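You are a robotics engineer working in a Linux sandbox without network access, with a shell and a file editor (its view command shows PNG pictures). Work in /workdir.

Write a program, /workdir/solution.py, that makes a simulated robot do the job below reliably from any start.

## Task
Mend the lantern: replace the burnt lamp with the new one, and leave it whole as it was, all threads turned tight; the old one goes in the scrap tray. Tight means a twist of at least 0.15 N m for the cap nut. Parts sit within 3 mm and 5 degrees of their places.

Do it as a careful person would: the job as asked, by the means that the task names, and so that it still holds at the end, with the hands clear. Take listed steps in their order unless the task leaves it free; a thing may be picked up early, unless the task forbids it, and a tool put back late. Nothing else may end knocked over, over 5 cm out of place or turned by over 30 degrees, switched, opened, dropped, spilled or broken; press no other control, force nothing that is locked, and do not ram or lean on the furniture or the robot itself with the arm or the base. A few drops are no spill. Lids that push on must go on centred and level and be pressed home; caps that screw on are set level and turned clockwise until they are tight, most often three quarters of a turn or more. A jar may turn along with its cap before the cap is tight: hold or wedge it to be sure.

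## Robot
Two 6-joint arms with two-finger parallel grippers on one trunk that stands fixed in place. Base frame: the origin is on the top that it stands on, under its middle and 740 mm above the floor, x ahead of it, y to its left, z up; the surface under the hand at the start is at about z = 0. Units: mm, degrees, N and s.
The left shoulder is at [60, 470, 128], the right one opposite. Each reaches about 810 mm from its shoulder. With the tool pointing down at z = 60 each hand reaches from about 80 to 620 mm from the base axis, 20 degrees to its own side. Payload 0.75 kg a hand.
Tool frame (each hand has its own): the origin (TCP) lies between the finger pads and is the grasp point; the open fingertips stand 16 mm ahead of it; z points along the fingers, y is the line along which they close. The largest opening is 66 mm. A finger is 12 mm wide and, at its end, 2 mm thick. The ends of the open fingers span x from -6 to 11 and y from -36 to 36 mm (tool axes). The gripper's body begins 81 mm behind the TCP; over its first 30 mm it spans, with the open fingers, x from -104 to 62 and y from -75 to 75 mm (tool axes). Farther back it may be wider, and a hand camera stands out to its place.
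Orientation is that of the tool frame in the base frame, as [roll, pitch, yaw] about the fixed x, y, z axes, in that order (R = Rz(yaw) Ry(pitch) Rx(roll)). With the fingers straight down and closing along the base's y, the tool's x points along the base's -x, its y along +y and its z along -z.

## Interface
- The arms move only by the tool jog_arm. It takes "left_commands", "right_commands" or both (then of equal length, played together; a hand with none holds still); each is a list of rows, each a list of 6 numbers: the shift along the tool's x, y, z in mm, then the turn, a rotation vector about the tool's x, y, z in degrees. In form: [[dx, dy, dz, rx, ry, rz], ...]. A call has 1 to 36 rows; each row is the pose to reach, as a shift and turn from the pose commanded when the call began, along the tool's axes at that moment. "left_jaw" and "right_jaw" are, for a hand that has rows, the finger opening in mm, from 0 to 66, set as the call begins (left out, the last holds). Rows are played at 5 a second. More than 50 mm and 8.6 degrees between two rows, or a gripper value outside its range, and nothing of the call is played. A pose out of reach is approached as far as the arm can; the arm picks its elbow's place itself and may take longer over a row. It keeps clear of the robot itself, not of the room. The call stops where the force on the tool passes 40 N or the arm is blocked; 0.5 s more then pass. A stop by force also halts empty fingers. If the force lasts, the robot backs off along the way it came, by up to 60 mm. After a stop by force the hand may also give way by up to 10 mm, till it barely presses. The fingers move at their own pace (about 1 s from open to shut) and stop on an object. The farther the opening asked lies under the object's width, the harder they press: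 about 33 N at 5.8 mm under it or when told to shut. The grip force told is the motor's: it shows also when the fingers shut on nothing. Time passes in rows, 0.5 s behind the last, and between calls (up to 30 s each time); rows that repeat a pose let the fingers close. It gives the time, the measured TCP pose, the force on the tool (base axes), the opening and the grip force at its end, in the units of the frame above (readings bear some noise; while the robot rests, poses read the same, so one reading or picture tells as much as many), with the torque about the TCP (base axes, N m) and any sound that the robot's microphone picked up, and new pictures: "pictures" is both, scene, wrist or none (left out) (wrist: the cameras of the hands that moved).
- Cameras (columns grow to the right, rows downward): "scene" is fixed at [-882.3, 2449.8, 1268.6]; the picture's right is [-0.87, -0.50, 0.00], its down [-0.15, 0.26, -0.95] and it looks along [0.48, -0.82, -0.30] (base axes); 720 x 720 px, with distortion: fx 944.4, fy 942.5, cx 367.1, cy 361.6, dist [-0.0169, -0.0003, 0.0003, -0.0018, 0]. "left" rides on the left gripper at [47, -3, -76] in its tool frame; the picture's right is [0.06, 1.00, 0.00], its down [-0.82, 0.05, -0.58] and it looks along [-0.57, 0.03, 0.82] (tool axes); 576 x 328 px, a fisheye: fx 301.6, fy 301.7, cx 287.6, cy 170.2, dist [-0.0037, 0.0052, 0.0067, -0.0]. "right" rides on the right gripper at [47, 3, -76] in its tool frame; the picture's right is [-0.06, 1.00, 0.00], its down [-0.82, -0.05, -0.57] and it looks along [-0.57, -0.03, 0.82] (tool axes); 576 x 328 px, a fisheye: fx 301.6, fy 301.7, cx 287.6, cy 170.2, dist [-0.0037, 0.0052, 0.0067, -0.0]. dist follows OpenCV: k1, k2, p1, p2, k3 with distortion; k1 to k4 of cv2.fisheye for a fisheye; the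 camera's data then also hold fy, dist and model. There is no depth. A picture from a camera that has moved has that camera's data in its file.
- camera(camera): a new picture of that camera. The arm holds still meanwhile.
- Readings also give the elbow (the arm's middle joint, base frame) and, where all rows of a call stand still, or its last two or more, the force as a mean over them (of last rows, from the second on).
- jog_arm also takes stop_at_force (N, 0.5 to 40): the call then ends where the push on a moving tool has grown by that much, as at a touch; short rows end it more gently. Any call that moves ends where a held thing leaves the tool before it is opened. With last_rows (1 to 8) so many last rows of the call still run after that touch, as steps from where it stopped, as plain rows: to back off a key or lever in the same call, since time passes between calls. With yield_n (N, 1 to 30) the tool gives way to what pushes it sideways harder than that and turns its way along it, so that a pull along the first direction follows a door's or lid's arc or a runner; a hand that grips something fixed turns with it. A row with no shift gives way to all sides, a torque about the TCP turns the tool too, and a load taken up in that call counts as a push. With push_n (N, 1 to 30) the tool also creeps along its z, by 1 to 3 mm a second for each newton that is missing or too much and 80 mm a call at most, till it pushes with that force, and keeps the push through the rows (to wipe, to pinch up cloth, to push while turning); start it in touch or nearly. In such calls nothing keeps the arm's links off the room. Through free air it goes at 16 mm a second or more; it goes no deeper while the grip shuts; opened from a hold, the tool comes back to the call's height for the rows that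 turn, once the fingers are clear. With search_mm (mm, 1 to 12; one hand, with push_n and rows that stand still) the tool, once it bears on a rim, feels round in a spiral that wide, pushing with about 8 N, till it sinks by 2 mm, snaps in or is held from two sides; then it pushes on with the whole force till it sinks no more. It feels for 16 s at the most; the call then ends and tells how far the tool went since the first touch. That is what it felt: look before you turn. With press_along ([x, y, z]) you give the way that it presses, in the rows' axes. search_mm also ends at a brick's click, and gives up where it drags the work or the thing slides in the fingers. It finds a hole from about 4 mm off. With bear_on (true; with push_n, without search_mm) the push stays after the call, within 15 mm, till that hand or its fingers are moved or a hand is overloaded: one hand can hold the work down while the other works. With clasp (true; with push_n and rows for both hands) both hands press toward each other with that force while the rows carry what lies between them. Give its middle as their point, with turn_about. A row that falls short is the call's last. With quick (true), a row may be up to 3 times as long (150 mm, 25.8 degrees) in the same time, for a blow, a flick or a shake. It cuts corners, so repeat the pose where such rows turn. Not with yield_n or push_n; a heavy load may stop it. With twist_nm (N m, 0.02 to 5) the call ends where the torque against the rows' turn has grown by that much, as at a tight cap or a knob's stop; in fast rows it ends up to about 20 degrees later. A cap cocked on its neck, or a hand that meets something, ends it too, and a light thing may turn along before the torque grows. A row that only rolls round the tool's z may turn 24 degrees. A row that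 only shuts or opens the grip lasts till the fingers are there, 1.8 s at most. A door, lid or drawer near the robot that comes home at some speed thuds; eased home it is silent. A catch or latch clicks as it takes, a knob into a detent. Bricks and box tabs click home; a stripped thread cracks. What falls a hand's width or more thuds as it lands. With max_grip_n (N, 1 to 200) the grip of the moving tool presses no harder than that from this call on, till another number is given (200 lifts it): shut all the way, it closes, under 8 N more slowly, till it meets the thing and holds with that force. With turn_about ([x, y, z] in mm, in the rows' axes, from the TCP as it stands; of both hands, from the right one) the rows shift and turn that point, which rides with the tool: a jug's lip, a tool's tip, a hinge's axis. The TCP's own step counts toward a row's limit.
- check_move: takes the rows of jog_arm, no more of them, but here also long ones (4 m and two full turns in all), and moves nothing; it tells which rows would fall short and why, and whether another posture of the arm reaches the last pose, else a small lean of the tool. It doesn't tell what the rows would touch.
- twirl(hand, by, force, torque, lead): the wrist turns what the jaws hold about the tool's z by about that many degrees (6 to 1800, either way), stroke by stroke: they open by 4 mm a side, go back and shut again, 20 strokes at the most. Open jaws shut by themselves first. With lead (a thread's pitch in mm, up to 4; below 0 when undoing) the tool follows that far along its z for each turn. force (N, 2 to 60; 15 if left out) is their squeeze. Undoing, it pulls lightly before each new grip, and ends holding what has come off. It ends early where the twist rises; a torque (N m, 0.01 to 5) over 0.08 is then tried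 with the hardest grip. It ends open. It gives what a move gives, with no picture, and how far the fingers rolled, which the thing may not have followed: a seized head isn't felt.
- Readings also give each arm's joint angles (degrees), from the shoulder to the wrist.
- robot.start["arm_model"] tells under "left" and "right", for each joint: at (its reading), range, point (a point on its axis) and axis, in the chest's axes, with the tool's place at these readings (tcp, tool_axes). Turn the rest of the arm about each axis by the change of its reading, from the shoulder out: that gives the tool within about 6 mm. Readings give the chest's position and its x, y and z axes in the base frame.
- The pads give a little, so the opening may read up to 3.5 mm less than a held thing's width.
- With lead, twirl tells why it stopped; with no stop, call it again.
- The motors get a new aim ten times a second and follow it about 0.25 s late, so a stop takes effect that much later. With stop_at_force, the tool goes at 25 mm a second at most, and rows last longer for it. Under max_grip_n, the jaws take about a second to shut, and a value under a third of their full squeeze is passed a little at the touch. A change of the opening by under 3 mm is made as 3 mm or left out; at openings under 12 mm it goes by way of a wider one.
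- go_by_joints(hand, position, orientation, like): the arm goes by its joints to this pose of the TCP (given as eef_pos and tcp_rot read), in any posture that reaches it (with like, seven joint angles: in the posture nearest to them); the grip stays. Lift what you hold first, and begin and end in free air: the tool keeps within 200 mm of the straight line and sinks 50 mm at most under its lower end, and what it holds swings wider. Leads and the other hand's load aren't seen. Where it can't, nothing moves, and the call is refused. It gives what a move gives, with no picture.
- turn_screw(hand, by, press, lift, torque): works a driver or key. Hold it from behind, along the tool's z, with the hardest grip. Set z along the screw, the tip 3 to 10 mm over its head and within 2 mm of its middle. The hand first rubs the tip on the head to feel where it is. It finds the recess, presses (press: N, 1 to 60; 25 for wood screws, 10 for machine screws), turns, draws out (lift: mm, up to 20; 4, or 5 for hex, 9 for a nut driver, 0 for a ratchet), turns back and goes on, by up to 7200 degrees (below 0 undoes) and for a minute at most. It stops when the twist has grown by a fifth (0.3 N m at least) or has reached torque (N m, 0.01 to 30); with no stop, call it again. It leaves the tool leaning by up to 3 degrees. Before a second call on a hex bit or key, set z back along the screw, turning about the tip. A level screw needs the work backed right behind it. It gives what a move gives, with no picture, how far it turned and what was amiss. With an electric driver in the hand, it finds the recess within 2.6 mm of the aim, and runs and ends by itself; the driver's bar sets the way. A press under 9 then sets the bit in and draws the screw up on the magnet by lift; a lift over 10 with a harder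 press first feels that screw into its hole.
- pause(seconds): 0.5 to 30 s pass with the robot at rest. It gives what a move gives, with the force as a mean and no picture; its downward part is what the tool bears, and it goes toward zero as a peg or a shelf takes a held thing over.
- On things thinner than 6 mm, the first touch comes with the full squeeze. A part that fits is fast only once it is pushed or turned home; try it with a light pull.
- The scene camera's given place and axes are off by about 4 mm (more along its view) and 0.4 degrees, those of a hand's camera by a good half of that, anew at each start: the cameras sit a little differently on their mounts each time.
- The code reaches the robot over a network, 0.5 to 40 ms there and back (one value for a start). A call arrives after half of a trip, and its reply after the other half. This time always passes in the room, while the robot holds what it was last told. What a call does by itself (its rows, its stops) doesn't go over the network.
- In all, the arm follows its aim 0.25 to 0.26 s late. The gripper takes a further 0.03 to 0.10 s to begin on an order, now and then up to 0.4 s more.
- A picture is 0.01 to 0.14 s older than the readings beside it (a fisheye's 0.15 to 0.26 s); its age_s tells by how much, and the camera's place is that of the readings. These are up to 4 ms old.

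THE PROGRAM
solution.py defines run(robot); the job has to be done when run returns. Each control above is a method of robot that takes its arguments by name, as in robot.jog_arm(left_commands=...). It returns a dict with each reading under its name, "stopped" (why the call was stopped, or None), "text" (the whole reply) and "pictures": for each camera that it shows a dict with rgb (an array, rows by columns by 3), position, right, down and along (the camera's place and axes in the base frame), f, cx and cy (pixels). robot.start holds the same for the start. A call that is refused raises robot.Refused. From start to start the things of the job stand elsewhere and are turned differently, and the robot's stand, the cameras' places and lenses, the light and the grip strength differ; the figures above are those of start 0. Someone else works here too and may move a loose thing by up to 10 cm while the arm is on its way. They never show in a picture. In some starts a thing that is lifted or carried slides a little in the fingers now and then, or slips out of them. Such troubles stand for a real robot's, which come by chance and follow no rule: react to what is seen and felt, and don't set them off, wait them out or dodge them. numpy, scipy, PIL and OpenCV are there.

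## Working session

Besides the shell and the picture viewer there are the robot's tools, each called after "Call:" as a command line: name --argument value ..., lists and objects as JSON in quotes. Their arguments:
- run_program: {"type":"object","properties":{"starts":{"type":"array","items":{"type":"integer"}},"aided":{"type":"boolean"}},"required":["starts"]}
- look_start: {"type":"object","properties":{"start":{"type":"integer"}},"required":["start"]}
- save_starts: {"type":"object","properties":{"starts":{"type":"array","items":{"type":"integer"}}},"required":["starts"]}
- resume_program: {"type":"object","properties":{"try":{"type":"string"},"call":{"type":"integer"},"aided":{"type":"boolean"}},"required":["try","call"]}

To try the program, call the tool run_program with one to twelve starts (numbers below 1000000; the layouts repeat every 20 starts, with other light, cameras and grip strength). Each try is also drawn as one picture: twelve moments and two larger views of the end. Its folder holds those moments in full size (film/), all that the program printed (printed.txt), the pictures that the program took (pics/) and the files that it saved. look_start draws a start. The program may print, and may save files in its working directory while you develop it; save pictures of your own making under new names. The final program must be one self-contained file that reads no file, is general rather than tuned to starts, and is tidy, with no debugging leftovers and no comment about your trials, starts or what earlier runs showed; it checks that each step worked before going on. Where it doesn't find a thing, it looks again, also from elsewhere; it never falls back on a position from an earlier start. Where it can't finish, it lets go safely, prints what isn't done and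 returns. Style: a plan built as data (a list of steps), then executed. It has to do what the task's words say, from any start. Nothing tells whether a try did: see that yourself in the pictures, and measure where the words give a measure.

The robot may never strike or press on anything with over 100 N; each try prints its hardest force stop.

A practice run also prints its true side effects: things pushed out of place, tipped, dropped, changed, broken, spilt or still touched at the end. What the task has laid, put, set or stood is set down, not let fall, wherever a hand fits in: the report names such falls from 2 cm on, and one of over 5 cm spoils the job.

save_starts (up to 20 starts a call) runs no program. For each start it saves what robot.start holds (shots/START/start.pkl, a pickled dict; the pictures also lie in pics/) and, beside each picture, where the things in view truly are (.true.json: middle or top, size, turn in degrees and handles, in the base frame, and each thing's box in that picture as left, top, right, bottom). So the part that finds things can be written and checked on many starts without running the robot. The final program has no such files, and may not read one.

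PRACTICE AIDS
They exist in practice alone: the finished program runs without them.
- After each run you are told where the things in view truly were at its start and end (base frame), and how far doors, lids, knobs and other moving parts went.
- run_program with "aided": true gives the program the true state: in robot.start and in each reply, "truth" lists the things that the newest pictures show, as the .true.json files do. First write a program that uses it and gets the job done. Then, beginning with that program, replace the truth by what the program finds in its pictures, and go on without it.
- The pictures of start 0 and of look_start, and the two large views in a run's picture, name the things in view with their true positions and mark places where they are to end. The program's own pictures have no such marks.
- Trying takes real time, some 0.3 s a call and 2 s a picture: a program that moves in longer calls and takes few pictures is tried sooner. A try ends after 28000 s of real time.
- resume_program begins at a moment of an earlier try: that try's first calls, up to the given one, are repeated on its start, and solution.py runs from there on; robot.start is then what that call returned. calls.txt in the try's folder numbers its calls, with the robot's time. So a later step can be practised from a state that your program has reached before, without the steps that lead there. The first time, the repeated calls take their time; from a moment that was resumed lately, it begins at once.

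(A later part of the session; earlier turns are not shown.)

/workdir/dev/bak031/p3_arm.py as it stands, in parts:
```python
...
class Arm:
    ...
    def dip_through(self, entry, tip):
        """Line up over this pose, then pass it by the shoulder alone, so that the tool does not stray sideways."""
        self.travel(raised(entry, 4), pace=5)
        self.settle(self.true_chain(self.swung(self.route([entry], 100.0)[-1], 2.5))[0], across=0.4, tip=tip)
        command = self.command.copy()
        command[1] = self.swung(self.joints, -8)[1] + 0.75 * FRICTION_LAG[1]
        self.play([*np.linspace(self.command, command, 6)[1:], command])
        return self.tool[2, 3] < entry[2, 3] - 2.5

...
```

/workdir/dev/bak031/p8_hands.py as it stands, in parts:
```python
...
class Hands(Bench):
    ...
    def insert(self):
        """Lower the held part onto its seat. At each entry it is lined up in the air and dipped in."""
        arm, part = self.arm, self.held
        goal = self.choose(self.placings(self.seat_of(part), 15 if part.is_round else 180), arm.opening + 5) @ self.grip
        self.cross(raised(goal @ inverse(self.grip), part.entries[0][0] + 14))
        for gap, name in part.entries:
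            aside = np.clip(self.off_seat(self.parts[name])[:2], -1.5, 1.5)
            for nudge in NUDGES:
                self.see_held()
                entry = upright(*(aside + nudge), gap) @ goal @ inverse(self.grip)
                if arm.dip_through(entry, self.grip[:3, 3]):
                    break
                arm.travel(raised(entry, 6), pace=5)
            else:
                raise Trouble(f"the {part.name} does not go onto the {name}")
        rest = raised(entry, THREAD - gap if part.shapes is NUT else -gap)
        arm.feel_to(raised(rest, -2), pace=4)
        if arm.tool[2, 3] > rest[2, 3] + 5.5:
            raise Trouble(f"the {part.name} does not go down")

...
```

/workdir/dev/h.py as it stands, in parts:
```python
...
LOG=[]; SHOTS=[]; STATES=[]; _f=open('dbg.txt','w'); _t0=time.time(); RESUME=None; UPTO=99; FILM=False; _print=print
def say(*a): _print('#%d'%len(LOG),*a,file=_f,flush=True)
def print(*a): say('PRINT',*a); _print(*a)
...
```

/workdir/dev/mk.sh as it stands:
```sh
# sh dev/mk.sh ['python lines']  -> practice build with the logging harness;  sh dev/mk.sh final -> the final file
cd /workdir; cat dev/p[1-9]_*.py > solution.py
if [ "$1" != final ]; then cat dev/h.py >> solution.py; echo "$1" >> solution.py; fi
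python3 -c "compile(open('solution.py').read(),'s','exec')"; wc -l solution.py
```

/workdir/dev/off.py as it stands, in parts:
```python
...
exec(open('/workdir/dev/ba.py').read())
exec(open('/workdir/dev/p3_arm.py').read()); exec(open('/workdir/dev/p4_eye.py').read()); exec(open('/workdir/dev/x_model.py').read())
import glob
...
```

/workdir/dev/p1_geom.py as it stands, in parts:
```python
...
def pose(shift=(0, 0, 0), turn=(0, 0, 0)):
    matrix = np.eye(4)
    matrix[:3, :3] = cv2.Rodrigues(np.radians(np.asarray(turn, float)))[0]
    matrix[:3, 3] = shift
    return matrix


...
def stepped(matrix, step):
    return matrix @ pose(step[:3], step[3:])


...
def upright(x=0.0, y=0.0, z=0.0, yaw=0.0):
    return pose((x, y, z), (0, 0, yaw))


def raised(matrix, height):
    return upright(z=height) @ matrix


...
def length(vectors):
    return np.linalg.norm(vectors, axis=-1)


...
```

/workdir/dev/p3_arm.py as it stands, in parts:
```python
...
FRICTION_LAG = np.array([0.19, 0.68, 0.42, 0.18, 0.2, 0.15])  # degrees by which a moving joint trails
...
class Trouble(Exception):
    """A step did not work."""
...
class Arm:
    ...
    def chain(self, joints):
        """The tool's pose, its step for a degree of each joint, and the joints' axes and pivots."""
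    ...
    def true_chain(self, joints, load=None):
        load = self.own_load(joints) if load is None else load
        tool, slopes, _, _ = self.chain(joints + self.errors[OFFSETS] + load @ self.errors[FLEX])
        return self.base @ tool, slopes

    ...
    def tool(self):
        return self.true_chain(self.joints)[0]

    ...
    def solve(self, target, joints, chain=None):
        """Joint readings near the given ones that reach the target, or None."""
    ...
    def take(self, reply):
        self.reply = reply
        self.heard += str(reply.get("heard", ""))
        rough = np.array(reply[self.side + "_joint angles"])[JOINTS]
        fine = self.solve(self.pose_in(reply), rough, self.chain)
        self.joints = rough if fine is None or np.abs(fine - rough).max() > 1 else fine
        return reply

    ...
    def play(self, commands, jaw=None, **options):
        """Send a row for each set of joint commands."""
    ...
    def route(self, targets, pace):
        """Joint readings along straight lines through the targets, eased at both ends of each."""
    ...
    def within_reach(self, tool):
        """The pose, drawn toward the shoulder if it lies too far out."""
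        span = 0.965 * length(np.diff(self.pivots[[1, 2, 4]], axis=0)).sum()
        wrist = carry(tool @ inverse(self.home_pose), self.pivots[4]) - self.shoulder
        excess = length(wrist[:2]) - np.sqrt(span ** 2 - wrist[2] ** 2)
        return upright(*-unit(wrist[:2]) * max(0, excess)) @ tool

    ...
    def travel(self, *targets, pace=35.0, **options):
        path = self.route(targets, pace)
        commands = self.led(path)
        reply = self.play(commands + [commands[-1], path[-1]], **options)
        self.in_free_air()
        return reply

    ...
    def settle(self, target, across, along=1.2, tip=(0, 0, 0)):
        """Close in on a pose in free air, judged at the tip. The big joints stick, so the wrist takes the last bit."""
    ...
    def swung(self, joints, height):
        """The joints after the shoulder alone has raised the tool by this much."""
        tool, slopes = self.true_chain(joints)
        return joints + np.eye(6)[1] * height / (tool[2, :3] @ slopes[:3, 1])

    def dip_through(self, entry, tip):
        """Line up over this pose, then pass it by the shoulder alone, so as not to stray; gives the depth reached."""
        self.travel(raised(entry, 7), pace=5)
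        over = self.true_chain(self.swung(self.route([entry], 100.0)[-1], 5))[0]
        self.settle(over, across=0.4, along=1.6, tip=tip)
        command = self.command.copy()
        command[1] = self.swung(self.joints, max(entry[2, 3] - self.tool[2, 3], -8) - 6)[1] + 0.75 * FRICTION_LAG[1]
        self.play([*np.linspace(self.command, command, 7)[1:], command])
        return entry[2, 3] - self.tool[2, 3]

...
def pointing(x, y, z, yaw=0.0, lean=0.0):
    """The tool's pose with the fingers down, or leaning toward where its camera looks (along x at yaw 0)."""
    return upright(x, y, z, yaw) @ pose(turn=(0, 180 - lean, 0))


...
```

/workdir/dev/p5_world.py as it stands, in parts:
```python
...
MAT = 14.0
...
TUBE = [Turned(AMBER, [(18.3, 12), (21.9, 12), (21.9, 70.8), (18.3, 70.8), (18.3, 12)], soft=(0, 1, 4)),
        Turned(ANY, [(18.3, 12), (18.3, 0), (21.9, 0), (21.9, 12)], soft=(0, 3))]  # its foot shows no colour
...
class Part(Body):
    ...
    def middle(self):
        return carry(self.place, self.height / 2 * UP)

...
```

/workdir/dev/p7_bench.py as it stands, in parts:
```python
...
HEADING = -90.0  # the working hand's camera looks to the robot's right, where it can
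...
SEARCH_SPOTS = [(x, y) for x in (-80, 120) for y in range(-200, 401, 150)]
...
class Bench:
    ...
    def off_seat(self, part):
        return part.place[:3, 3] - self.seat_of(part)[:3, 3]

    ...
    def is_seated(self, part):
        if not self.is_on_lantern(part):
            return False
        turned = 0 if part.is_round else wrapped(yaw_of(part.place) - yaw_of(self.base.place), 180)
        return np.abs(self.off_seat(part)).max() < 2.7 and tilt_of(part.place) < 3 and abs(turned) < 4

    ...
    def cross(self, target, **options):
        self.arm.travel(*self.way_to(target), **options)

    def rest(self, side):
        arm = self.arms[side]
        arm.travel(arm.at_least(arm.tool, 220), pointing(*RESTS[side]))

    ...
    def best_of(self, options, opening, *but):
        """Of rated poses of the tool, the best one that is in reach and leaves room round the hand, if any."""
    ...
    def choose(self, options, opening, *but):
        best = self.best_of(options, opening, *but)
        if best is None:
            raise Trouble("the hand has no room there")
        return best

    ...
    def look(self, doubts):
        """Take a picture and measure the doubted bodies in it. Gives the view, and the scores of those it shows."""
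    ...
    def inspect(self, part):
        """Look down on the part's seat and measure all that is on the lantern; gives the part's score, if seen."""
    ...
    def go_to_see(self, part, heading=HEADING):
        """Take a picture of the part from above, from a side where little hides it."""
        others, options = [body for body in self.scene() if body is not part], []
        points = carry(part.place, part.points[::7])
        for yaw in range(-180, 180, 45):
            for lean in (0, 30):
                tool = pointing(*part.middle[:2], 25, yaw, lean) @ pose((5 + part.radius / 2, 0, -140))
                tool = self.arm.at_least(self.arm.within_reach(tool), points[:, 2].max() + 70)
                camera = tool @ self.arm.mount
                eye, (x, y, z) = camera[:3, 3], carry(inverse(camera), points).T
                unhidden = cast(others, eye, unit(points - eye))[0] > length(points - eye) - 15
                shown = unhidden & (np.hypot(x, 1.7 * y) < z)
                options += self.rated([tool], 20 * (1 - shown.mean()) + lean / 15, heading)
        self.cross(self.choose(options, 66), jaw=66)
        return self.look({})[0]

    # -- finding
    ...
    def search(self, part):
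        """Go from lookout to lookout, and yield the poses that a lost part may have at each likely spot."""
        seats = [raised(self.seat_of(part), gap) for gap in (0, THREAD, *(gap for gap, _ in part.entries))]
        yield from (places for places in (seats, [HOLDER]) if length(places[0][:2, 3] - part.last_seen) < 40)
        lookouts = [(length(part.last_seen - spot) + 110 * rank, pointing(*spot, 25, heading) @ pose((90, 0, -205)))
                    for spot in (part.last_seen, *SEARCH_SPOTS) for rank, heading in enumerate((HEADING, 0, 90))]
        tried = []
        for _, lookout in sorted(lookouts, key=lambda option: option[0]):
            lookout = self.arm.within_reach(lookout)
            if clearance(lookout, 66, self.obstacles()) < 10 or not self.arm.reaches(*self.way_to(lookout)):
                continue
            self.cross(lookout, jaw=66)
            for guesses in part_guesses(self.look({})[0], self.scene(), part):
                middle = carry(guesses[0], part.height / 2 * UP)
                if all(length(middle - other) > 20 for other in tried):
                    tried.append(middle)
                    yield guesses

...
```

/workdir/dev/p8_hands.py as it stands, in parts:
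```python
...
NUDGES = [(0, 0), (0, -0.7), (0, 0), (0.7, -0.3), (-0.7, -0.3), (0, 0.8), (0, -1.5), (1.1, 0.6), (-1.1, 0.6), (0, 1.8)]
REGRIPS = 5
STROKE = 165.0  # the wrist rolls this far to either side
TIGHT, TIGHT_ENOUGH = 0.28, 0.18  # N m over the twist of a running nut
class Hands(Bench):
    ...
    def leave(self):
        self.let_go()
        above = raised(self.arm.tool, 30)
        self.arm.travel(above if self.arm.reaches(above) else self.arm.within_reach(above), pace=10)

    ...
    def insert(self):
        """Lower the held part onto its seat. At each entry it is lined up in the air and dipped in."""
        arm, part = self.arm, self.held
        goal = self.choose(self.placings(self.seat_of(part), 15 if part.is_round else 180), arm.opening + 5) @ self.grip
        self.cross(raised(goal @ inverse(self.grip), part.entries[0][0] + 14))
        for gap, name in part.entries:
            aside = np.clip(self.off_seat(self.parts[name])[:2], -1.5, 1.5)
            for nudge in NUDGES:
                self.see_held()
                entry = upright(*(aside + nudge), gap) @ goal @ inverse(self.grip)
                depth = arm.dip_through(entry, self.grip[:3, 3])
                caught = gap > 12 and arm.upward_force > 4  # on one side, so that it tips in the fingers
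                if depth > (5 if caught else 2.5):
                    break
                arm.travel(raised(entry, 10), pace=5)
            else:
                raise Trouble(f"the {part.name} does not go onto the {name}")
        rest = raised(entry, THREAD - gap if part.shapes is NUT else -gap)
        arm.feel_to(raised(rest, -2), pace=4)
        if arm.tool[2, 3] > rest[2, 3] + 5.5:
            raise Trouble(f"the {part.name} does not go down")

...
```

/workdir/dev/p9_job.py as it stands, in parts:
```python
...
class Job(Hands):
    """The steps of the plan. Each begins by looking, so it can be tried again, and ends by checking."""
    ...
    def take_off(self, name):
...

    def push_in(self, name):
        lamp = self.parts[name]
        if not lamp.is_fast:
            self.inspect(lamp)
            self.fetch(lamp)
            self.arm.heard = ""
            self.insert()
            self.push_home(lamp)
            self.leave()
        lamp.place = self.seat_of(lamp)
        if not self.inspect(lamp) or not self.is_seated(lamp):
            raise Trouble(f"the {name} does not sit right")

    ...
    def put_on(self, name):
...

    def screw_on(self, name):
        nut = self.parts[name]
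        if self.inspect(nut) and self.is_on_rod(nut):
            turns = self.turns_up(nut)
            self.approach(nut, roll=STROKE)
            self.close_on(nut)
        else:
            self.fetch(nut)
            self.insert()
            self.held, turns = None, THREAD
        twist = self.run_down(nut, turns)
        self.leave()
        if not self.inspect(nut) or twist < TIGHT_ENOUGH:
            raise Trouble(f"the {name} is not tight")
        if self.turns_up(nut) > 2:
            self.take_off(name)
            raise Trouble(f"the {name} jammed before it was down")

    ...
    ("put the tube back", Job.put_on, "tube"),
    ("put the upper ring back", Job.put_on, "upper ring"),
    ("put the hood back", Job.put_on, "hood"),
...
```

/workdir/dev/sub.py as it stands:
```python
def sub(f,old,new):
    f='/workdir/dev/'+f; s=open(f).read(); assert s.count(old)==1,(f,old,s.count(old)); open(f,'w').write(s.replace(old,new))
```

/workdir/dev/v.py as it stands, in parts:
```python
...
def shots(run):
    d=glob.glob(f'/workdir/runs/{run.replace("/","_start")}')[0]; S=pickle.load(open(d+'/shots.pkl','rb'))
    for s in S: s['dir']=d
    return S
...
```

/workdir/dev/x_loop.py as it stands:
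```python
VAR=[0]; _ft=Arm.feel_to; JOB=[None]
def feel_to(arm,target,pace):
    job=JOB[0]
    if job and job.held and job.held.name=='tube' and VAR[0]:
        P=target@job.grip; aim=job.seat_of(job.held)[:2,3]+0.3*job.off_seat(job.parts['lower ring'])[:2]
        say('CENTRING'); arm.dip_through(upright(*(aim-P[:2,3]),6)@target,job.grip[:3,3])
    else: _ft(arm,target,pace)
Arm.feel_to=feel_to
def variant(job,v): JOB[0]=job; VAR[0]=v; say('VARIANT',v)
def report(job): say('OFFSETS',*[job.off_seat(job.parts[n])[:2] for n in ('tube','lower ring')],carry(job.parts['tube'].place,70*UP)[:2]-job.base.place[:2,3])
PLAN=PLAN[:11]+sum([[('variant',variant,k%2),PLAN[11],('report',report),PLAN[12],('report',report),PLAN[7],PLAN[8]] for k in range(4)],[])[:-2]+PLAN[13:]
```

```bash
cd /workdir && cat > /tmp/ed.py <<'EOF'
exec(open('/workdir/dev/sub.py').read())
# A
sub('p8_hands.py', "        above = raised(self.arm.tool, 30)\n", "        above = raised(self.arm.tool, np.clip(190 - self.arm.tool[2, 3], 0, 30))\n")
# B
sub('p7_bench.py', """        self.cross(self.choose(options, 66), jaw=66)
        return self.look({})[0]
""", """        lookout = self.best_of(options, 66)
        if lookout is not None:
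            self.cross(lookout, jaw=66)
        return self.look({})[0]
""")
sub('p7_bench.py', '"""Take a picture of the part from above, from a side where little hides it."""', '"""Take a picture of the part from above, from a side where little hides it, if the hand has room there."""')
# D
sub('p8_hands.py', "        if arm.tool[2, 3] > rest[2, 3] + 5.5:\n", "        if arm.tool[2, 3] > rest[2, 3] + max(5.5, gap / 2):\n")
sub('p9_job.py', """    def push_in(self, name):
""", """    def is_seen_seated(self, part):
        return self.inspect(part) > 0 and self.is_seated(part)

    def push_in(self, name):
""")
sub('p9_job.py', "        if not self.inspect(lamp) or not self.is_seated(lamp):\n", "        if not self.is_seen_seated(lamp):\n")
sub('p9_job.py', """    def screw_on(self, name):
""", '''    def put_round(self, name, inner):
        """Put a part on round another one, which may come off with it whenever it is lifted again."""
        if not self.is_seen_seated(self.parts[inner]):
            self.take_off(name)
            self.put_on(inner)
        self.put_on(name)
        if not self.is_seen_seated(self.parts[inner]):
            raise Trouble(f"the {inner} is not in the {name}")

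    def screw_on(self, name):
''')
sub('p9_job.py', '("put the upper ring back", Job.put_on, "upper ring"),', '("put the upper ring back", Job.put_round, "upper ring", "tube"),')
# line-up height back to the verified one
sub('p3_arm.py', """        self.travel(raised(entry, 7), pace=5)
        over = self.true_chain(self.swung(self.route([entry], 100.0)[-1], 5))[0]
        self.settle(over, across=0.4, along=1.6, tip=tip)
""", """        self.travel(raised(entry, 4), pace=5)
        self.settle(self.true_chain(self.swung(self.route([entry], 100.0)[-1], 2.5))[0], across=0.4, tip=tip)
""")
sub('p3_arm.py', """self.swung(self.joints, max(entry[2, 3] - self.tool[2, 3], -8) - 6)[1] + 0.75 * FRICTION_LAG[1]
        self.play([*np.linspace(self.command, command, 7)[1:], command])""", """self.swung(self.joints, -8)[1] + 0.75 * FRICTION_LAG[1]
        self.play([*np.linspace(self.command, command, 6)[1:], command])""")
sub('p8_hands.py', "arm.travel(raised(entry, 10), pace=5)", "arm.travel(raised(entry, 6), pace=5)")
EOF
mkdir -p dev/bak034 && cp dev/p[1-9]_*.py dev/bak034/ && python3 /tmp/ed.py && cat dev/p4_eye.py | sed -n 1,45p; python3 - <<'EOF'
import numpy as np
R=np.load('/workdir/tmp/dips.npy'); np.set_printoptions(precision=1,suppress=True,linewidth=200)
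# columns: ring0(2) ring1(2) tube(2) depth Fz tilt(2) yaw h0 start n
ok=R[:,6]>4.5
for name,sel in (('tube y>0.5',R[:,5]>.5),('tube y<0.5,x<0.3',(R[:,5]<.5)&(R[:,4]<.3)),('rest',(R[:,5]<.5)&(R[:,4]>=.3))):
    print(name,sel.sum())
    for y0,y1 in ((.8,3),(.3,.8),(-.4,.3),(-3,-.4)):
        print('  ring y',(y0,y1),[f"{(ok&s).sum()}/{s.sum()}" for x0,x1 in ((-3,-.4),(-.4,.1),(.1,.6),(.6,3)) for s in [sel&(R[:,1]>y0)&(R[:,1]<=y1)&(R[:,0]>x0)&(R[:,0]<=x1)]])
EOF
```

```text
# ---------------------------------------------------------------- fitting shapes to a picture


def fit(view, scene, used, beliefs, reaches):
    """Shift the camera and the doubtful bodies till the used bodies' edges lie on the picture's.

    beliefs maps the view (first) and each doubtful body to its expected pose and covariance.
    Returns the share of each body's outline that is found, and the picture's weight and pull on the camera.
    """
    movers = list(beliefs)
    size = 6 * len(movers)
    prior = np.zeros((size, size))
    for k, mover in enumerate(movers):
        prior[6 * k:6 * k + 6, 6 * k:6 * k + 6] = np.linalg.inv(beliefs[mover][1])
    scores = {}
    for reach in reaches:
        outlines = {body: view.outline(body, scene) for body in used}
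        outlines = {body: outline for body, outline in outlines.items() if len(outline[0])}
        scale, scores = max(0.5, reach / 5), dict.fromkeys(used, 0.0)
        for turn in range(6):
            if turn % 3 == 0:
                matches = {body: view.match(carry(body.place, points), normals, paints, reach)
                           for body, (points, normals, paints, _) in outlines.items()}
            weight, pull = np.zeros((size, size)), np.zeros(size)
            for body, (points, normals, paints, density) in outlines.items():
                found, quality = matches[body]
                errors, by_camera, by_body = view.misfit(body, points, normals, found)
                slopes = np.hstack([by_camera if m is view else by_body * (m is body) for m in movers])
                clear = paints[0] != paints[1]
                trust = density * quality * np.where(clear, 1, 0.5 * (reach <= 6)) / (4 * scale ** 2 + 4 * errors ** 2)
                weight += slopes.T @ (slopes * trust[:, None])
                pull += slopes.T @ (trust * errors)
                confirmed = density * np.minimum(1.5 * quality, 1) * (np.abs(errors) < 1.3)
                scores[body] = confirmed[clear].sum() / max(density[clear].sum(), 12)
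            back = prior @ np.concatenate([step_between(m.place, beliefs[m][0]) for m in movers])
            change = np.linalg.solve(weight + prior, pull + back)
            for k, mover in enumerate(movers):
                mover.place = stepped(mover.place, change[6 * k:6 * k + 6])
    pull, back = pull - weight @ change, back - prior @ change
    shared = weight[:6, 6:] @ np.linalg.inv((weight + prior)[6:, 6:])
    return scores, weight[:6, :6] - shared @ weight[6:, :6], pull[:6] - shared @ (pull + back)[6:]


tube y>0.5 133
  ring y (0.8, 3) ['1/25', '4/55', '4/8', '1/1']
  ring y (0.3, 0.8) ['0/9', '1/12', '3/4', '0/3']
  ring y (-0.4, 0.3) ['2/9', '1/1', '2/2', '1/1']
  ring y (-3, -0.4) ['1/3', '0/0', '0/0', '0/0']
tube y<0.5,x<0.3 106
  ring y (0.8, 3) ['0/2', '0/5', '0/0', '0/0']
  ring y (0.3, 0.8) ['2/10', '5/18', '1/3', '0/0']
  ring y (-0.4, 0.3) ['3/20', '13/19', '2/3', '0/0']
  ring y (-3, -0.4) ['4/14', '0/9', '2/3', '0/0']
rest 77
  ring y (0.8, 3) ['0/0', '0/3', '1/1', '0/0']
  ring y (0.3, 0.8) ['0/4', '3/5', '5/6', '1/2']
  ring y (-0.4, 0.3) ['1/2', '5/8', '3/3', '8/8']
  ring y (-3, -0.4) ['1/2', '2/5', '5/12', '9/16']
```

```bash
cd /workdir && cat > /tmp/ed.py <<'EOF'
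exec(open('/workdir/dev/sub.py').read())
sub('p8_hands.py', "            aside = np.clip(self.off_seat(self.parts[name])[:2], -1.5, 1.5)\n", "            aside = OVER_TUBE if name == \"tube\" else np.clip(self.off_seat(self.parts[name])[:2], -1.5, 1.5)\n")
sub('p8_hands.py', "REGRIPS = 5\n", "OVER_TUBE = np.array([0.6, -0.1])  # the ring's aim, however the tube leans: the rods leave the ring little play\nREGRIPS = 5\n")
EOF
python3 /tmp/ed.py && cat > dev/x_res.py <<'EOF'
_resumed=resumed; _run=run
def resumed(robot,run,number):
    job=_resumed(robot,'034_start105',14); L=pickle.load(open('/workdir/runs/034_start105/log.pkl','rb')); arm=job.arm
    P=arm.chain(arm.command)[0]
    for n,k,r in L[478:547]:
        LOG.append((n,k,r))
        if n=='jog_arm' and 'left_commands' in k: P=stepped(P,np.array(k['left_commands'][-1]))
    arm.take([r for n,k,r in LOG if 'left_eef_pos' in r][-1]); arm.command=arm.solve(P,arm.joints,arm.chain); say('LAG',arm.command-arm.joints)
    H=pickle.load(open('/workdir/runs/034_start105/shots.pkl','rb')); job.parts['upper ring'].place=[h for h in H if h['call']==550][0]['bodies']['upper ring']
    return job
def run(robot):
    global RESUME,UPTO
    if robot.start['time_s']>0: RESUME=('034_start105',14); UPTO=16
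    _run(robot)
EOF
timeout 560 python3 dev/dry.py 2>&1 | tail -8; sh dev/mk.sh "$(cat dev/x_loop.py dev/x_res.py)"; sed -n 545,549p runs/034_start105/calls.txt | cut -c1-120
```

```text
The lantern is mended.
0 [454, 803.4000000000054, 83] 8 -90/0/9 -84/0/17 -90/0/11 -91/0/30 -35/0/24 -95/0/101 -90/0/8 -90/0/84 -90/0/8 -90/0/67 45/0/4 -90/50/12 -90/50/12 -90/0/51 -90/0/4 -90/0/68 -90/0/8 -90/0/86 -90/0/8 -95/0/103 -35/0/25 -90/0/23 -90/0/9 -90/0/30 -90/0/10
The lantern is mended.
3 [452, 802.0000000000052, 83] 8 -90/0/9 -88/0/21 -90/0/11 -93/0/30 -35/0/24 -95/0/101 -90/0/8 -90/0/84 -90/0/8 -90/0/67 45/0/4 -60/50/17 -60/50/17 -90/0/51 -90/0/4 -90/0/68 -90/0/8 -90/0/86 -90/0/8 -95/0/103 -35/0/25 -90/0/23 -90/0/9 -90/0/30 -90/0/10
The lantern is mended.
3 [452, 803.0000000000053, 83] 9 -90/0/9 -88/0/21 -90/0/11 -93/0/30 -35/0/24 -95/0/101 -90/0/8 -90/0/84 -90/0/8 -90/0/67 45/0/4 -75/60/8 -75/60/8 -90/0/51 -90/0/4 -90/0/68 -90/0/8 -90/0/86 -90/0/8 -95/0/103 -35/0/25 -90/0/23 -90/0/9 -90/0/30 -90/0/10
The lantern is mended.
1 [454, 803.2000000000055, 83] 8 -90/0/9 -84/0/17 -90/0/11 -91/0/30 -35/0/24 -95/0/101 -90/0/8 -90/0/84 -90/0/8 -90/0/67 45/0/4 -60/40/19 -60/40/19 -90/0/51 -90/0/4 -90/0/68 -90/0/8 -90/0/86 -90/0/8 -95/0/103 -35/0/25 -90/0/23 -90/0/9 -90/0/30 -90/0/10
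1975 solution.py
545 804.8 s jog_arm
546 804.8 s check_move
547 806.5 s jog_arm
548 810.1 s jog_arm
549 810.8 s jog_arm
```

Call:
resume_program --try "034_start105" --call 547 --aided true

```text
start 105: the program crashed; ended at 807 s after 0 calls; force stops 0; side effects: none; picture: runs/035_start105/film.png
truly, at the start (base frame, mm): louvre ring middle [290.0, 60.0, 65.0], turned -90.0 degrees; louvre ring middle [290.0, 60.0, 93.0], turned -90.0 degrees; lantern hood middle [290.0, 60.0, 126.0], turned -90.0 degrees; new lamp middle [235.0, -65.0, 51.0], turned -90.0 degrees; cap nut middle [290.0, 108.0, 126.0], turned -90.0 degrees; cap nut middle [290.0, 12.0, 126.0], turned -90.0 degrees; scrap tray top [265.0, -200.0, 18.0], turned -90.0 degrees; lantern base middle [290.0, 60.0, 70.0], turned -90.0 degrees; scrap tray middle [265.0, -200.0, 28.0], turned -90.0 degrees; lantern repair board middle [350.0, 60.0, 13.0], turned -90.0 degrees; lantern leaflet middle [620.0, 60.0, 133.0], turned -90.0 degrees
truly, at the end (base frame, mm): lens tube middle [401.0, 246.0, 50.0], turned -89.0 degrees; louvre ring middle [289.0, 61.0, 65.0], turned -90.0 degrees; louvre ring middle [403.0, 246.0, 33.0], turned -90.0 degrees; lantern hood middle [398.0, 401.0, 39.0], turned -150.0 degrees; new lamp middle [290.0, 61.0, 65.0], turned -90.0 degrees; cap nut middle [234.0, 200.0, 25.0], turned -129.0 degrees; cap nut middle [236.0, 256.0, 25.0], turned -121.0 degrees; burnt lamp middle [268.0, -208.0, 30.0], turned -150.0 degrees; scrap tray top [265.0, -200.0, 18.0], turned -90.0 degrees; lantern repair board middle [350.0, 60.0, 13.0], turned -90.0 degrees; lantern base middle [290.0, 61.0, 70.0], turned -90.0 degrees; lantern leaflet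 middle [620.0, 60.0, 133.0], turned -90.0 degrees; scrap tray middle [265.0, -200.0, 28.0], turned -90.0 degrees; batten leaflet middle [295.0, 399.0, -205.0], turned 180.0 degrees
Traceback (most recent call last):
  File "solution.py", line 1975, in run
    _run(robot)
    ~~~~^^^^^^^
  File "solution.py", line 1935, in run
    rng=np.random.default_rng(int(robot.start['pictures']['left']['rgb'].sum())); todo=rng.choice([10,11,14],LAYS,replace=False)
                                  ~~~~~~~~~~~~~~~~~~~~~~~^^^^^^^^
KeyError: 'left'
```

```bash
cd /workdir && sed -i "s/rng=np.random.default_rng(int(robot.start\['pictures'\]\['left'\]\['rgb'\].sum()));/rng=np.random.default_rng(int(1000*abs(robot.start['left_eef_pos'][0])));/" dev/h.py && sh dev/mk.sh "$(cat dev/x_loop.py dev/x_res.py)"
```

```text
1975 solution.py
```

Call:
resume_program --try "034_start105" --call 547 --aided true

```text
start 105: the program ran to its end; ended at 1339 s after 387 calls; force stops 0; side effects: none; picture: runs/036_start105/film.png
truly, at the start (base frame, mm): louvre ring middle [290.0, 60.0, 65.0], turned -90.0 degrees; louvre ring middle [290.0, 60.0, 93.0], turned -90.0 degrees; lantern hood middle [290.0, 60.0, 126.0], turned -90.0 degrees; new lamp middle [235.0, -65.0, 51.0], turned -90.0 degrees; cap nut middle [290.0, 108.0, 126.0], turned -90.0 degrees; cap nut middle [290.0, 12.0, 126.0], turned -90.0 degrees; scrap tray top [265.0, -200.0, 18.0], turned -90.0 degrees; lantern base middle [290.0, 60.0, 70.0], turned -90.0 degrees; scrap tray middle [265.0, -200.0, 28.0], turned -90.0 degrees; lantern repair board middle [350.0, 60.0, 13.0], turned -90.0 degrees; lantern leaflet middle [620.0, 60.0, 133.0], turned -90.0 degrees
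truly, at the end (base frame, mm): lens tube middle [289.0, 61.0, 76.0], turned -90.0 degrees; louvre ring middle [289.0, 61.0, 65.0], turned -90.0 degrees; louvre ring middle [289.0, 61.0, 93.0], turned -90.0 degrees; lantern hood middle [398.0, 401.0, 39.0], turned -150.0 degrees; new lamp middle [290.0, 61.0, 65.0], turned -90.0 degrees; cap nut middle [234.0, 200.0, 25.0], turned -129.0 degrees; cap nut middle [236.0, 256.0, 25.0], turned -121.0 degrees; burnt lamp middle [268.0, -208.0, 30.0], turned -150.0 degrees; scrap tray top [265.0, -200.0, 18.0], turned -90.0 degrees; lantern base middle [290.0, 61.0, 70.0], turned -90.0 degrees; lantern repair board middle [350.0, 60.0, 13.0], turned -90.0 degrees; scrap tray middle [265.0, -200.0, 28.0], turned -90.0 degrees; lantern leaflet middle [620.0, 60.0, 133.0], turned -90.0 degrees
put the upper ring back: the hand has no room there
done
```

```bash
cd /workdir && grep -v "look [0-9]\|^#[0-9]*  \|travel\|settle\|ease_to" runs/036_start105/dbg.txt | cut -c1-170 | head -70
```

```text
#547 LAG [ 0.24 -0.3  -0.28 -0.74  0.04  0.68]
#547 === STEP 14 put the upper ring back real 1 cpu 1
#564 EXAMINED tube None 
#568 GUESSES [-198.9 -462.    21.9  -60.   -30.  -150. ] [ 164.5 -327.6   14.     0.     0.    -0. ]
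#570 EXAMINED tube None 
#574 EXAMINED tube None 
#578 GUESSES [-190.6 -488.1   21.9  -75.   -15.  -165. ] [-250.1  -17.1    0.     0.     0.    -0. ] [ 154.  -490.6   21.9  -75.    15.   165. ]
#582 EXAMINED tube None 
#590 EXAMINED tube [ 158.  -510.5   22.2  -83.2   -6.8 -173.2] TRUE-me [-11.8 700.7  27.4] tilt 0
#599 GUESSES [-189.1 -509.7   21.9  -75.    15.   165. ]
#601 EXAMINED tube None 
#605 GUESSES
#609 GUESSES [-190.5 -550.3    0.     0.     0.    -0. ] [ 177.3 -415.1   14.     0.     0.    -0. ] [ -13.1 -632.8    0.     0.     0.    -0. ] [-160.2 -657.4    0.     
#612 EXAMINED tube None 
#617 EXAMINED tube None 
#621 EXAMINED tube None 
#626 EXAMINED tube None 
#630 GUESSES [ 175.4 -354.1   14.     0.     0.    -0. ] [-241.7 -113.5   21.9    0.    90.    90. ]
#634 EXAMINED tube None 
#637 EXAMINED tube None 
#641 GUESSES [-217.8 -496.1    0.     0.     0.    -0. ] [ 210.8 -158.9   14.     0.     0.    -0. ] [ 133.9 -501.7   21.9  -75.   -15.  -165. ]
#645 EXAMINED tube None 
#649 EXAMINED tube None 
#653 GUESSES [ 218.2 -175.    14.     0.     0.    -0. ]
#657 GUESSES [-198.4 -509.8    0.     0.     0.    -0. ] [-261.8  -92.7   21.9   15.    75.    75. ] [ 165.6 -350.1   14.     0.     0.    -0. ]
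#659 EXAMINED tube None 
#662 EXAMINED tube None 
#666 GUESSES [-215.7 -489.6    0.     0.     0.    -0. ] [206.4 -68.4  35.9  15.   75.   75. ] [ 215.9 -209.    35.9    0.    90.    90. ] [ 140.3 -364.8   14.     0.    
#670 EXAMINED tube None 
#674 EXAMINED tube None 
#678 EXAMINED tube None 
#682 GUESSES [-222.5 -498.1    0.     0.     0.    -0. ] [  24.9 -379.9   35.9  -75.    15.   165. ]
#686 EXAMINED tube None 
#691 GUESSES [  46.  -409.6   14.     0.     0.    -0. ]
#695 EXAMINED tube None 
#700 GUESSES [-211.7 -499.2    0.     0.     0.    -0. ] [ 216.8 -133.9   14.     0.     0.    -0. ] [219.  -49.4  14.    0.    0.   -0. ] [ 239.5 -568.1   21.9  -30.    
#704 EXAMINED tube None 
#708 EXAMINED tube None 
#712 EXAMINED tube None 
#716 GUESSES [-240.8 -291.7    0.     0.     0.    -0. ] [ 207.3 -197.9   35.9   15.    75.    75. ] [200.9 -31.   35.9  30.   60.   60. ]
#719 EXAMINED tube None 
#723 EXAMINED tube None 
#727 GUESSES [  19.9 -360.2   35.9  -90.     0.   180. ] [-256.5  -80.1   21.9    0.    90.    90. ] [-219.  -493.7    0.     0.     0.    -0. ]
#732 GUESSES [  52.3 -357.6   35.9  -60.   -30.  -150. ] [ 207.  -153.9   14.     0.     0.    -0. ]
#736 EXAMINED tube None 
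#741 GUESSES [-193.   380.8   21.9  -75.    15.   165. ] [ 206.9 -170.5   14.     0.     0.    -0. ] [-245.7  -96.3    0.     0.     0.    -0. ]
#743 EXAMINED tube None 
#747 EXAMINED tube None 
#752 GUESSES [-174.2  429.6   21.9  -60.    30.   150. ] [-243.6 -101.4   21.9  -15.    75.   105. ]
#754 EXAMINED tube None 
#758 GUESSES [-217.5  384.5    0.     0.     0.    -0. ] [-236.7  -60.7    0.     0.     0.    -0. ]
#762 EXAMINED tube None 
#768 GUESSES [-244.9 -101.9   21.9  -15.    75.   105. ] [-205.9  394.9    0.     0.     0.    -0. ]
#770 EXAMINED tube None 
#774 GUESSES [-219.5  382.3    0.     0.     0.    -0. ] [213.5 -47.9  35.9  15.   75.   75. ]
#778 GUESSES
#782 GUESSES [121.9 205.3  14.    0.    0.   -0. ] [-271.5  -97.3   21.9   30.    60.    60. ] [-213.2  385.4    0.     0.     0.    -0. ] [ 215.3 -144.4   14.     0.    
#790 EXAMINED tube [118.5 206.   14.   -0.2   0.1  -0. ] TRUE-me [ -7.4 -20.1   0.5] tilt 0
#790 PRINT put the upper ring back: the hand has no room there
#813 GUESSES [111.4 175.8  14.    0.    0.   -0. ] [-62.1 -92.8  14.    0.    0.   -0. ]
#821 EXAMINED tube [112.5 185.7  14.3  -0.7   0.9  -0. ] TRUE-me [-1.  -0.2  0.3] tilt 0
#829 grip l t 1207.7 [111.5 183.8  80.8  -0.6   1.2 -89.9] F [0.5, -0.7, 0.8] Tz -0.02 w 42.8 32.9 q6 -57
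#846 dip_through l t 1231.1 [ -0.8  -2.1 142.9  -0.5   0.4 -90.1] F [-2.3, 3.4, 0.1] Tz 0.0 w 42.8 33.2 q6 -29
#861 dip_through l t 1250.4 [ -1.6  -2.1 117.7  -0.8   0.6 -90.2] F [-0.8, -0.5, 3.3] Tz -0.02 w 42.8 33.0 q6 -29
#865 grip l t 1255.9 [ -1.6  -1.2 106.7  -0.7   1.2 -90.4] F [0.2, 0.4, -1.8] Tz -0.01 w 53.8 0.0 q6 -30
#887 grip l t 1279.9 [112.1 184.9  49.7   0.4   0.2 -90.2] F [-0.8, 0.9, -0.5] Tz 0.02 w 54.0 33.1 q6 -57
#908 dip_through l t 1309.0 [ -0.7  -0.3 140.5   0.6  -1.1 -90.1] F [-2.6, 3.5, -0.1] Tz -0.01 w 54.0 32.6 q6 -29
#922 dip_through l t 1326.2 [ -0.2  -0.6 128.6   0.6  -1.3 -90.1] F [-0.5, 0.9, 2.2] Tz -0.01 w 54.0 32.7 q6 -29
#926 grip l t 1332.4 [ -0.6  -0.4 109.    0.2  -0.5 -90.2] F [1.2, -1.4, 0.9] Tz -0.01 w 65.0 0.1 q6 -30
#934 === STEP 15 report real 600 cpu 82
```

```bash
cd /workdir && cat > /tmp/ed.py <<'EOF'
exec(open('/workdir/dev/sub.py').read())
sub('p7_bench.py', """        lookouts = [(length(part.last_seen - spot) + 110 * rank, pointing(*spot, 25, heading) @ pose((90, 0, -205)))
                    for spot in (part.last_seen, *SEARCH_SPOTS) for rank, heading in enumerate((HEADING, 0, 90))]
        tried = []
        for _, lookout in sorted(lookouts, key=lambda option: option[0]):
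            lookout = self.arm.within_reach(lookout)
""", """        ring = self.parts["upper ring"]
        if part.shapes is TUBE and length(part.last_seen) < 40 and ring.place is not None:
            yield [upright(*ring.place[:2, 3], MAT)]
        lookouts = [(length(part.last_seen - spot) + 110 * rank, spot, heading)
                    for spot in (part.last_seen, *SEARCH_SPOTS) for rank, heading in enumerate((HEADING, 0, 90))]
        tried = []
        for _, spot, heading in sorted(lookouts, key=lambda option: option[0]):
            lookout = self.arm.within_reach(pointing(*spot, 25, heading) @ pose((90, 0, -205)))
""")
sub('p7_bench.py', "                if all(length(middle - other) > 20 for other in tried):\n", "                if length(middle[:2] - spot) < 250 and all(length(middle - other) > 20 for other in tried):\n")
EOF
python3 /tmp/ed.py && grep -h "EXAMINED" runs/02[5-9]_*/dbg.txt runs/03[034]_*/dbg.txt | grep -v None | sed 's/.*EXAMINED //' | cut -c1-110 | awk 'NR<=400' | python3 -c "
import sys,re,numpy as np
P=[(l.split('[')[0],np.array(re.search(r'\[(.*?)\]',l)[1].split(),float)[:2]) for l in sys.stdin]
A=np.array([p for _,p in P]); print(len(A),A.min(0),A.max(0))"; sh dev/mk.sh "$(cat dev/x_loop.py dev/x_res.py)"
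```

```text
61 [ -84.9 -198.7] [212.4 342.5]
1978 solution.py
```

Call:
resume_program --try "034_start105" --call 547 --aided true

```text
start 105: the program ran to its end; ended at 1230 s after 338 calls; force stops 0; side effects: none; picture: runs/037_start105/film.png
truly, at the start (base frame, mm): louvre ring middle [290.0, 60.0, 65.0], turned -90.0 degrees; louvre ring middle [290.0, 60.0, 93.0], turned -90.0 degrees; lantern hood middle [290.0, 60.0, 126.0], turned -90.0 degrees; new lamp middle [235.0, -65.0, 51.0], turned -90.0 degrees; cap nut middle [290.0, 108.0, 126.0], turned -90.0 degrees; cap nut middle [290.0, 12.0, 126.0], turned -90.0 degrees; scrap tray top [265.0, -200.0, 18.0], turned -90.0 degrees; lantern base middle [290.0, 60.0, 70.0], turned -90.0 degrees; scrap tray middle [265.0, -200.0, 28.0], turned -90.0 degrees; lantern repair board middle [350.0, 60.0, 13.0], turned -90.0 degrees; lantern leaflet middle [620.0, 60.0, 133.0], turned -90.0 degrees
truly, at the end (base frame, mm): lens tube middle [289.0, 61.0, 76.0], turned -84.0 degrees; louvre ring middle [290.0, 61.0, 65.0], turned -90.0 degrees; louvre ring middle [290.0, 60.0, 93.0], turned -90.0 degrees; lantern hood middle [398.0, 401.0, 39.0], turned -150.0 degrees; new lamp middle [290.0, 61.0, 65.0], turned -90.0 degrees; cap nut middle [234.0, 201.0, 25.0], turned -129.0 degrees; cap nut middle [236.0, 256.0, 25.0], turned -121.0 degrees; burnt lamp middle [268.0, -208.0, 30.0], turned -150.0 degrees; scrap tray top [265.0, -200.0, 18.0], turned -90.0 degrees; lantern base middle [290.0, 61.0, 70.0], turned -90.0 degrees; lantern repair board middle [350.0, 60.0, 13.0], turned -90.0 degrees; scrap tray middle [265.0, -200.0, 28.0], turned -90.0 degrees; lantern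 leaflet middle [620.0, 60.0, 133.0], turned -90.0 degrees
put the upper ring back: the tube does not go onto the base
done
```

```bash
cd /workdir; grep -v "look [0-9]\|^#[0-9]*  \|travel\|ease_to" runs/037_start105/dbg.txt | cut -c1-140 | head -70
```

```text
#547 LAG [ 0.24 -0.3  -0.28 -0.74  0.04  0.68]
#547 === STEP 14 put the upper ring back real 1 cpu 0
#564 EXAMINED tube None 
#572 EXAMINED tube [112.3 185.6  14.3  -0.7   0.8  -0. ] TRUE-me [-0.9 -0.1  0.2] tilt 0
#580 settle 2 [ 0.5 -0.1 -0.5 -0.   0.3  0.3]
#581 grip l t 849.7 [111.5 184.   80.8  -0.5   1.1 -89.7] F [-0.2, 0.4, 0.4] Tz -0.04 w 42.8 32.9 q6 -57
#598 settle 9 [ 0.1 -0.1 -0.   0.1 -0.3 -0.1]
#599 dip_through l t 874.3 [ -0.7  -1.9 144.2  -0.8   0.3 -89.8] F [-1.9, 3.6, 0.8] Tz -0.01 w 42.8 32.8 q6 -29
#612 settle 10 [ 0.5  0.1  0.1  0.3 -0.1 -0.1]
#613 dip_through l t 892.2 [ -1.2  -4.1 123.4  -1.5   1.4 -90.1] F [-3.3, 5.3, 6.3] Tz 0.01 w 42.8 33.2 q6 -29
#626 settle 9 [ 0.3  0.7  0.9  0.1 -0.2  0. ]
#627 dip_through l t 909.4 [ -1.   -6.6 122.6  -0.9   0.4 -89.9] F [-2.8, 4.2, 7.1] Tz 0.0 w 42.8 32.8 q6 -28
#640 settle 9 [ 0.8 -0.   0.5 -0.  -0.1 -0.2]
#641 dip_through l t 926.8 [ -0.4  -5.3 122.5   0.3   2.  -90.1] F [-3.3, 3.3, 8.9] Tz -0.02 w 42.8 33.0 q6 -30
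#657 settle 12 [ 0.8  1.   0.4  0.3  0.3 -0.2]
#658 dip_through l t 947.9 [ -0.7  -6.  122.4  -0.3   2.6 -90.1] F [-3.8, 5.6, 7.4] Tz -0.07 w 42.8 32.8 q6 -30
#672 settle 10 [ 0.5 -0.5  0.5  0.1 -0.1  0. ]
#673 dip_through l t 966.3 [ -0.1  -4.8 122.5   0.9   3.8 -89.9] F [-3.6, 3.5, 7.1] Tz 0.0 w 42.8 32.6 q6 -31
#689 settle 12 [ 1.1  0.1  0.8  0.1  0.1 -0.2]
#690 dip_through l t 987.4 [ -0.6  -5.3 122.4  -0.4   3.6 -90.2] F [-3.9, 4.6, 8.4] Tz -0.05 w 42.8 33.0 q6 -30
#695 dip_through l t 992.5 [ -0.5  -5.3 122.5  -0.5   4.1 -90.1] F [-5.3, 9.1, 9.9] Tz 0.03 w 42.8 32.5 q6 -30
#711 settle 12 [ 0.9  0.9  0.3  0.   0.  -0.1]
#712 dip_through l t 1013.6 [ -0.3  -4.3 122.7  -0.7   7.1 -90.4] F [-2.2, 3.3, 9.7] Tz -0.04 w 42.8 32.5 q6 -32
#728 settle 12 [ 0.4 -0.3  0.5  0.3  0.  -0. ]
#729 dip_through l t 1034.6 [ -1.7  -2.3 123.   -1.    8.8 -89.6] F [-0.9, 1.2, 9.8] Tz -0.06 w 42.8 32.0 q6 -32
#745 settle 12 [ 0.8  0.8  0.6  0.4 -0.  -0.1]
#746 dip_through l t 1055.5 [ -1.3  -2.6 122.7  -0.4   8.6 -90.1] F [-3.3, 3.7, 8.6] Tz -0.03 w 42.8 32.7 q6 -32
#747 PRINT put the upper ring back: the tube does not go onto the base
#758 grip l t 1073.0 [  1.1 265.4  80.4  -0.4  11.  -89.2] F [2.2, -0.2, -3.3] Tz 0.05 w 53.8 0.1 q6 -72
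#781 settle 1 [-0.2  0.  -0.1 -0.3 -0.1 -0.2]
#782 grip l t 1102.1 [  1.7 263.3  81.2   0.5  -0.3 -90.2] F [3.9, -2.0, 1.2] Tz -0.05 w 42.5 32.5 q6 -59
#799 settle 9 [ 0.3 -0.3 -1.3  0.1 -0.3  0. ]
#800 dip_through l t 1126.7 [ -0.5  -1.7 143.7   0.3  -1.  -90.4] F [-0.1, -0.7, 3.6] Tz 0.0 w 42.5 33.1 q6 -29
#810 settle 7 [ 0.3 -0.2 -0.8  0.  -0.3  0.1]
#811 dip_through l t 1140.5 [ -0.6  -1.3 116.    0.3  -1.  -90.2] F [-1.1, 1.1, 2.5] Tz 0.0 w 42.5 33.7 q6 -29
#815 grip l t 1145.9 [ -0.8  -1.2 107.2   0.   -0.2 -90.7] F [-2.2, 6.2, -2.8] Tz -0.01 w 53.5 0.1 q6 -30
#833 settle 1 [-0.7  0.2 -0.7 -0.   0.2  0.2]
#836 settle 2 [ 0.4 -0.6 -0.4  0.   0.   0.1]
#837 grip l t 1169.8 [112.3 184.5  50.3   0.2   0.2 -90.2] F [2.9, -1.2, 0.5] Tz -0.02 w 54.0 33.3 q6 -57
#856 settle 11 [-0.3 -0.1 -1.3  0.1 -0.4 -0.2]
#857 dip_through l t 1197.2 [ -1.   -1.5 141.9   0.6  -0.7 -90.1] F [-1.4, 2.5, 0.0] Tz 0.03 w 54.0 32.8 q6 -29
#872 settle 12 [-0.3 -0.4 -3.6 -0.  -0.5  0.1]
#873 dip_through l t 1217.2 [ -0.   -1.2 126.1   0.4  -1.  -89.8] F [-2.6, 3.8, -0.3] Tz 0.01 w 54.0 32.5 q6 -29
#877 grip l t 1223.1 [  0.5  -1.9 109.6  -0.1   0.  -90.2] F [-3.6, 3.7, -1.3] Tz 0.01 w 65.0 0.1 q6 -30
#885 === STEP 15 report real 765 cpu 15
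#885 OFFSETS [ 0.03 -0.61] [ 0.11 -0.46] [ 0.11 -0.54]
#885 PRINT done
#885 === END real 765 cpu 15
```

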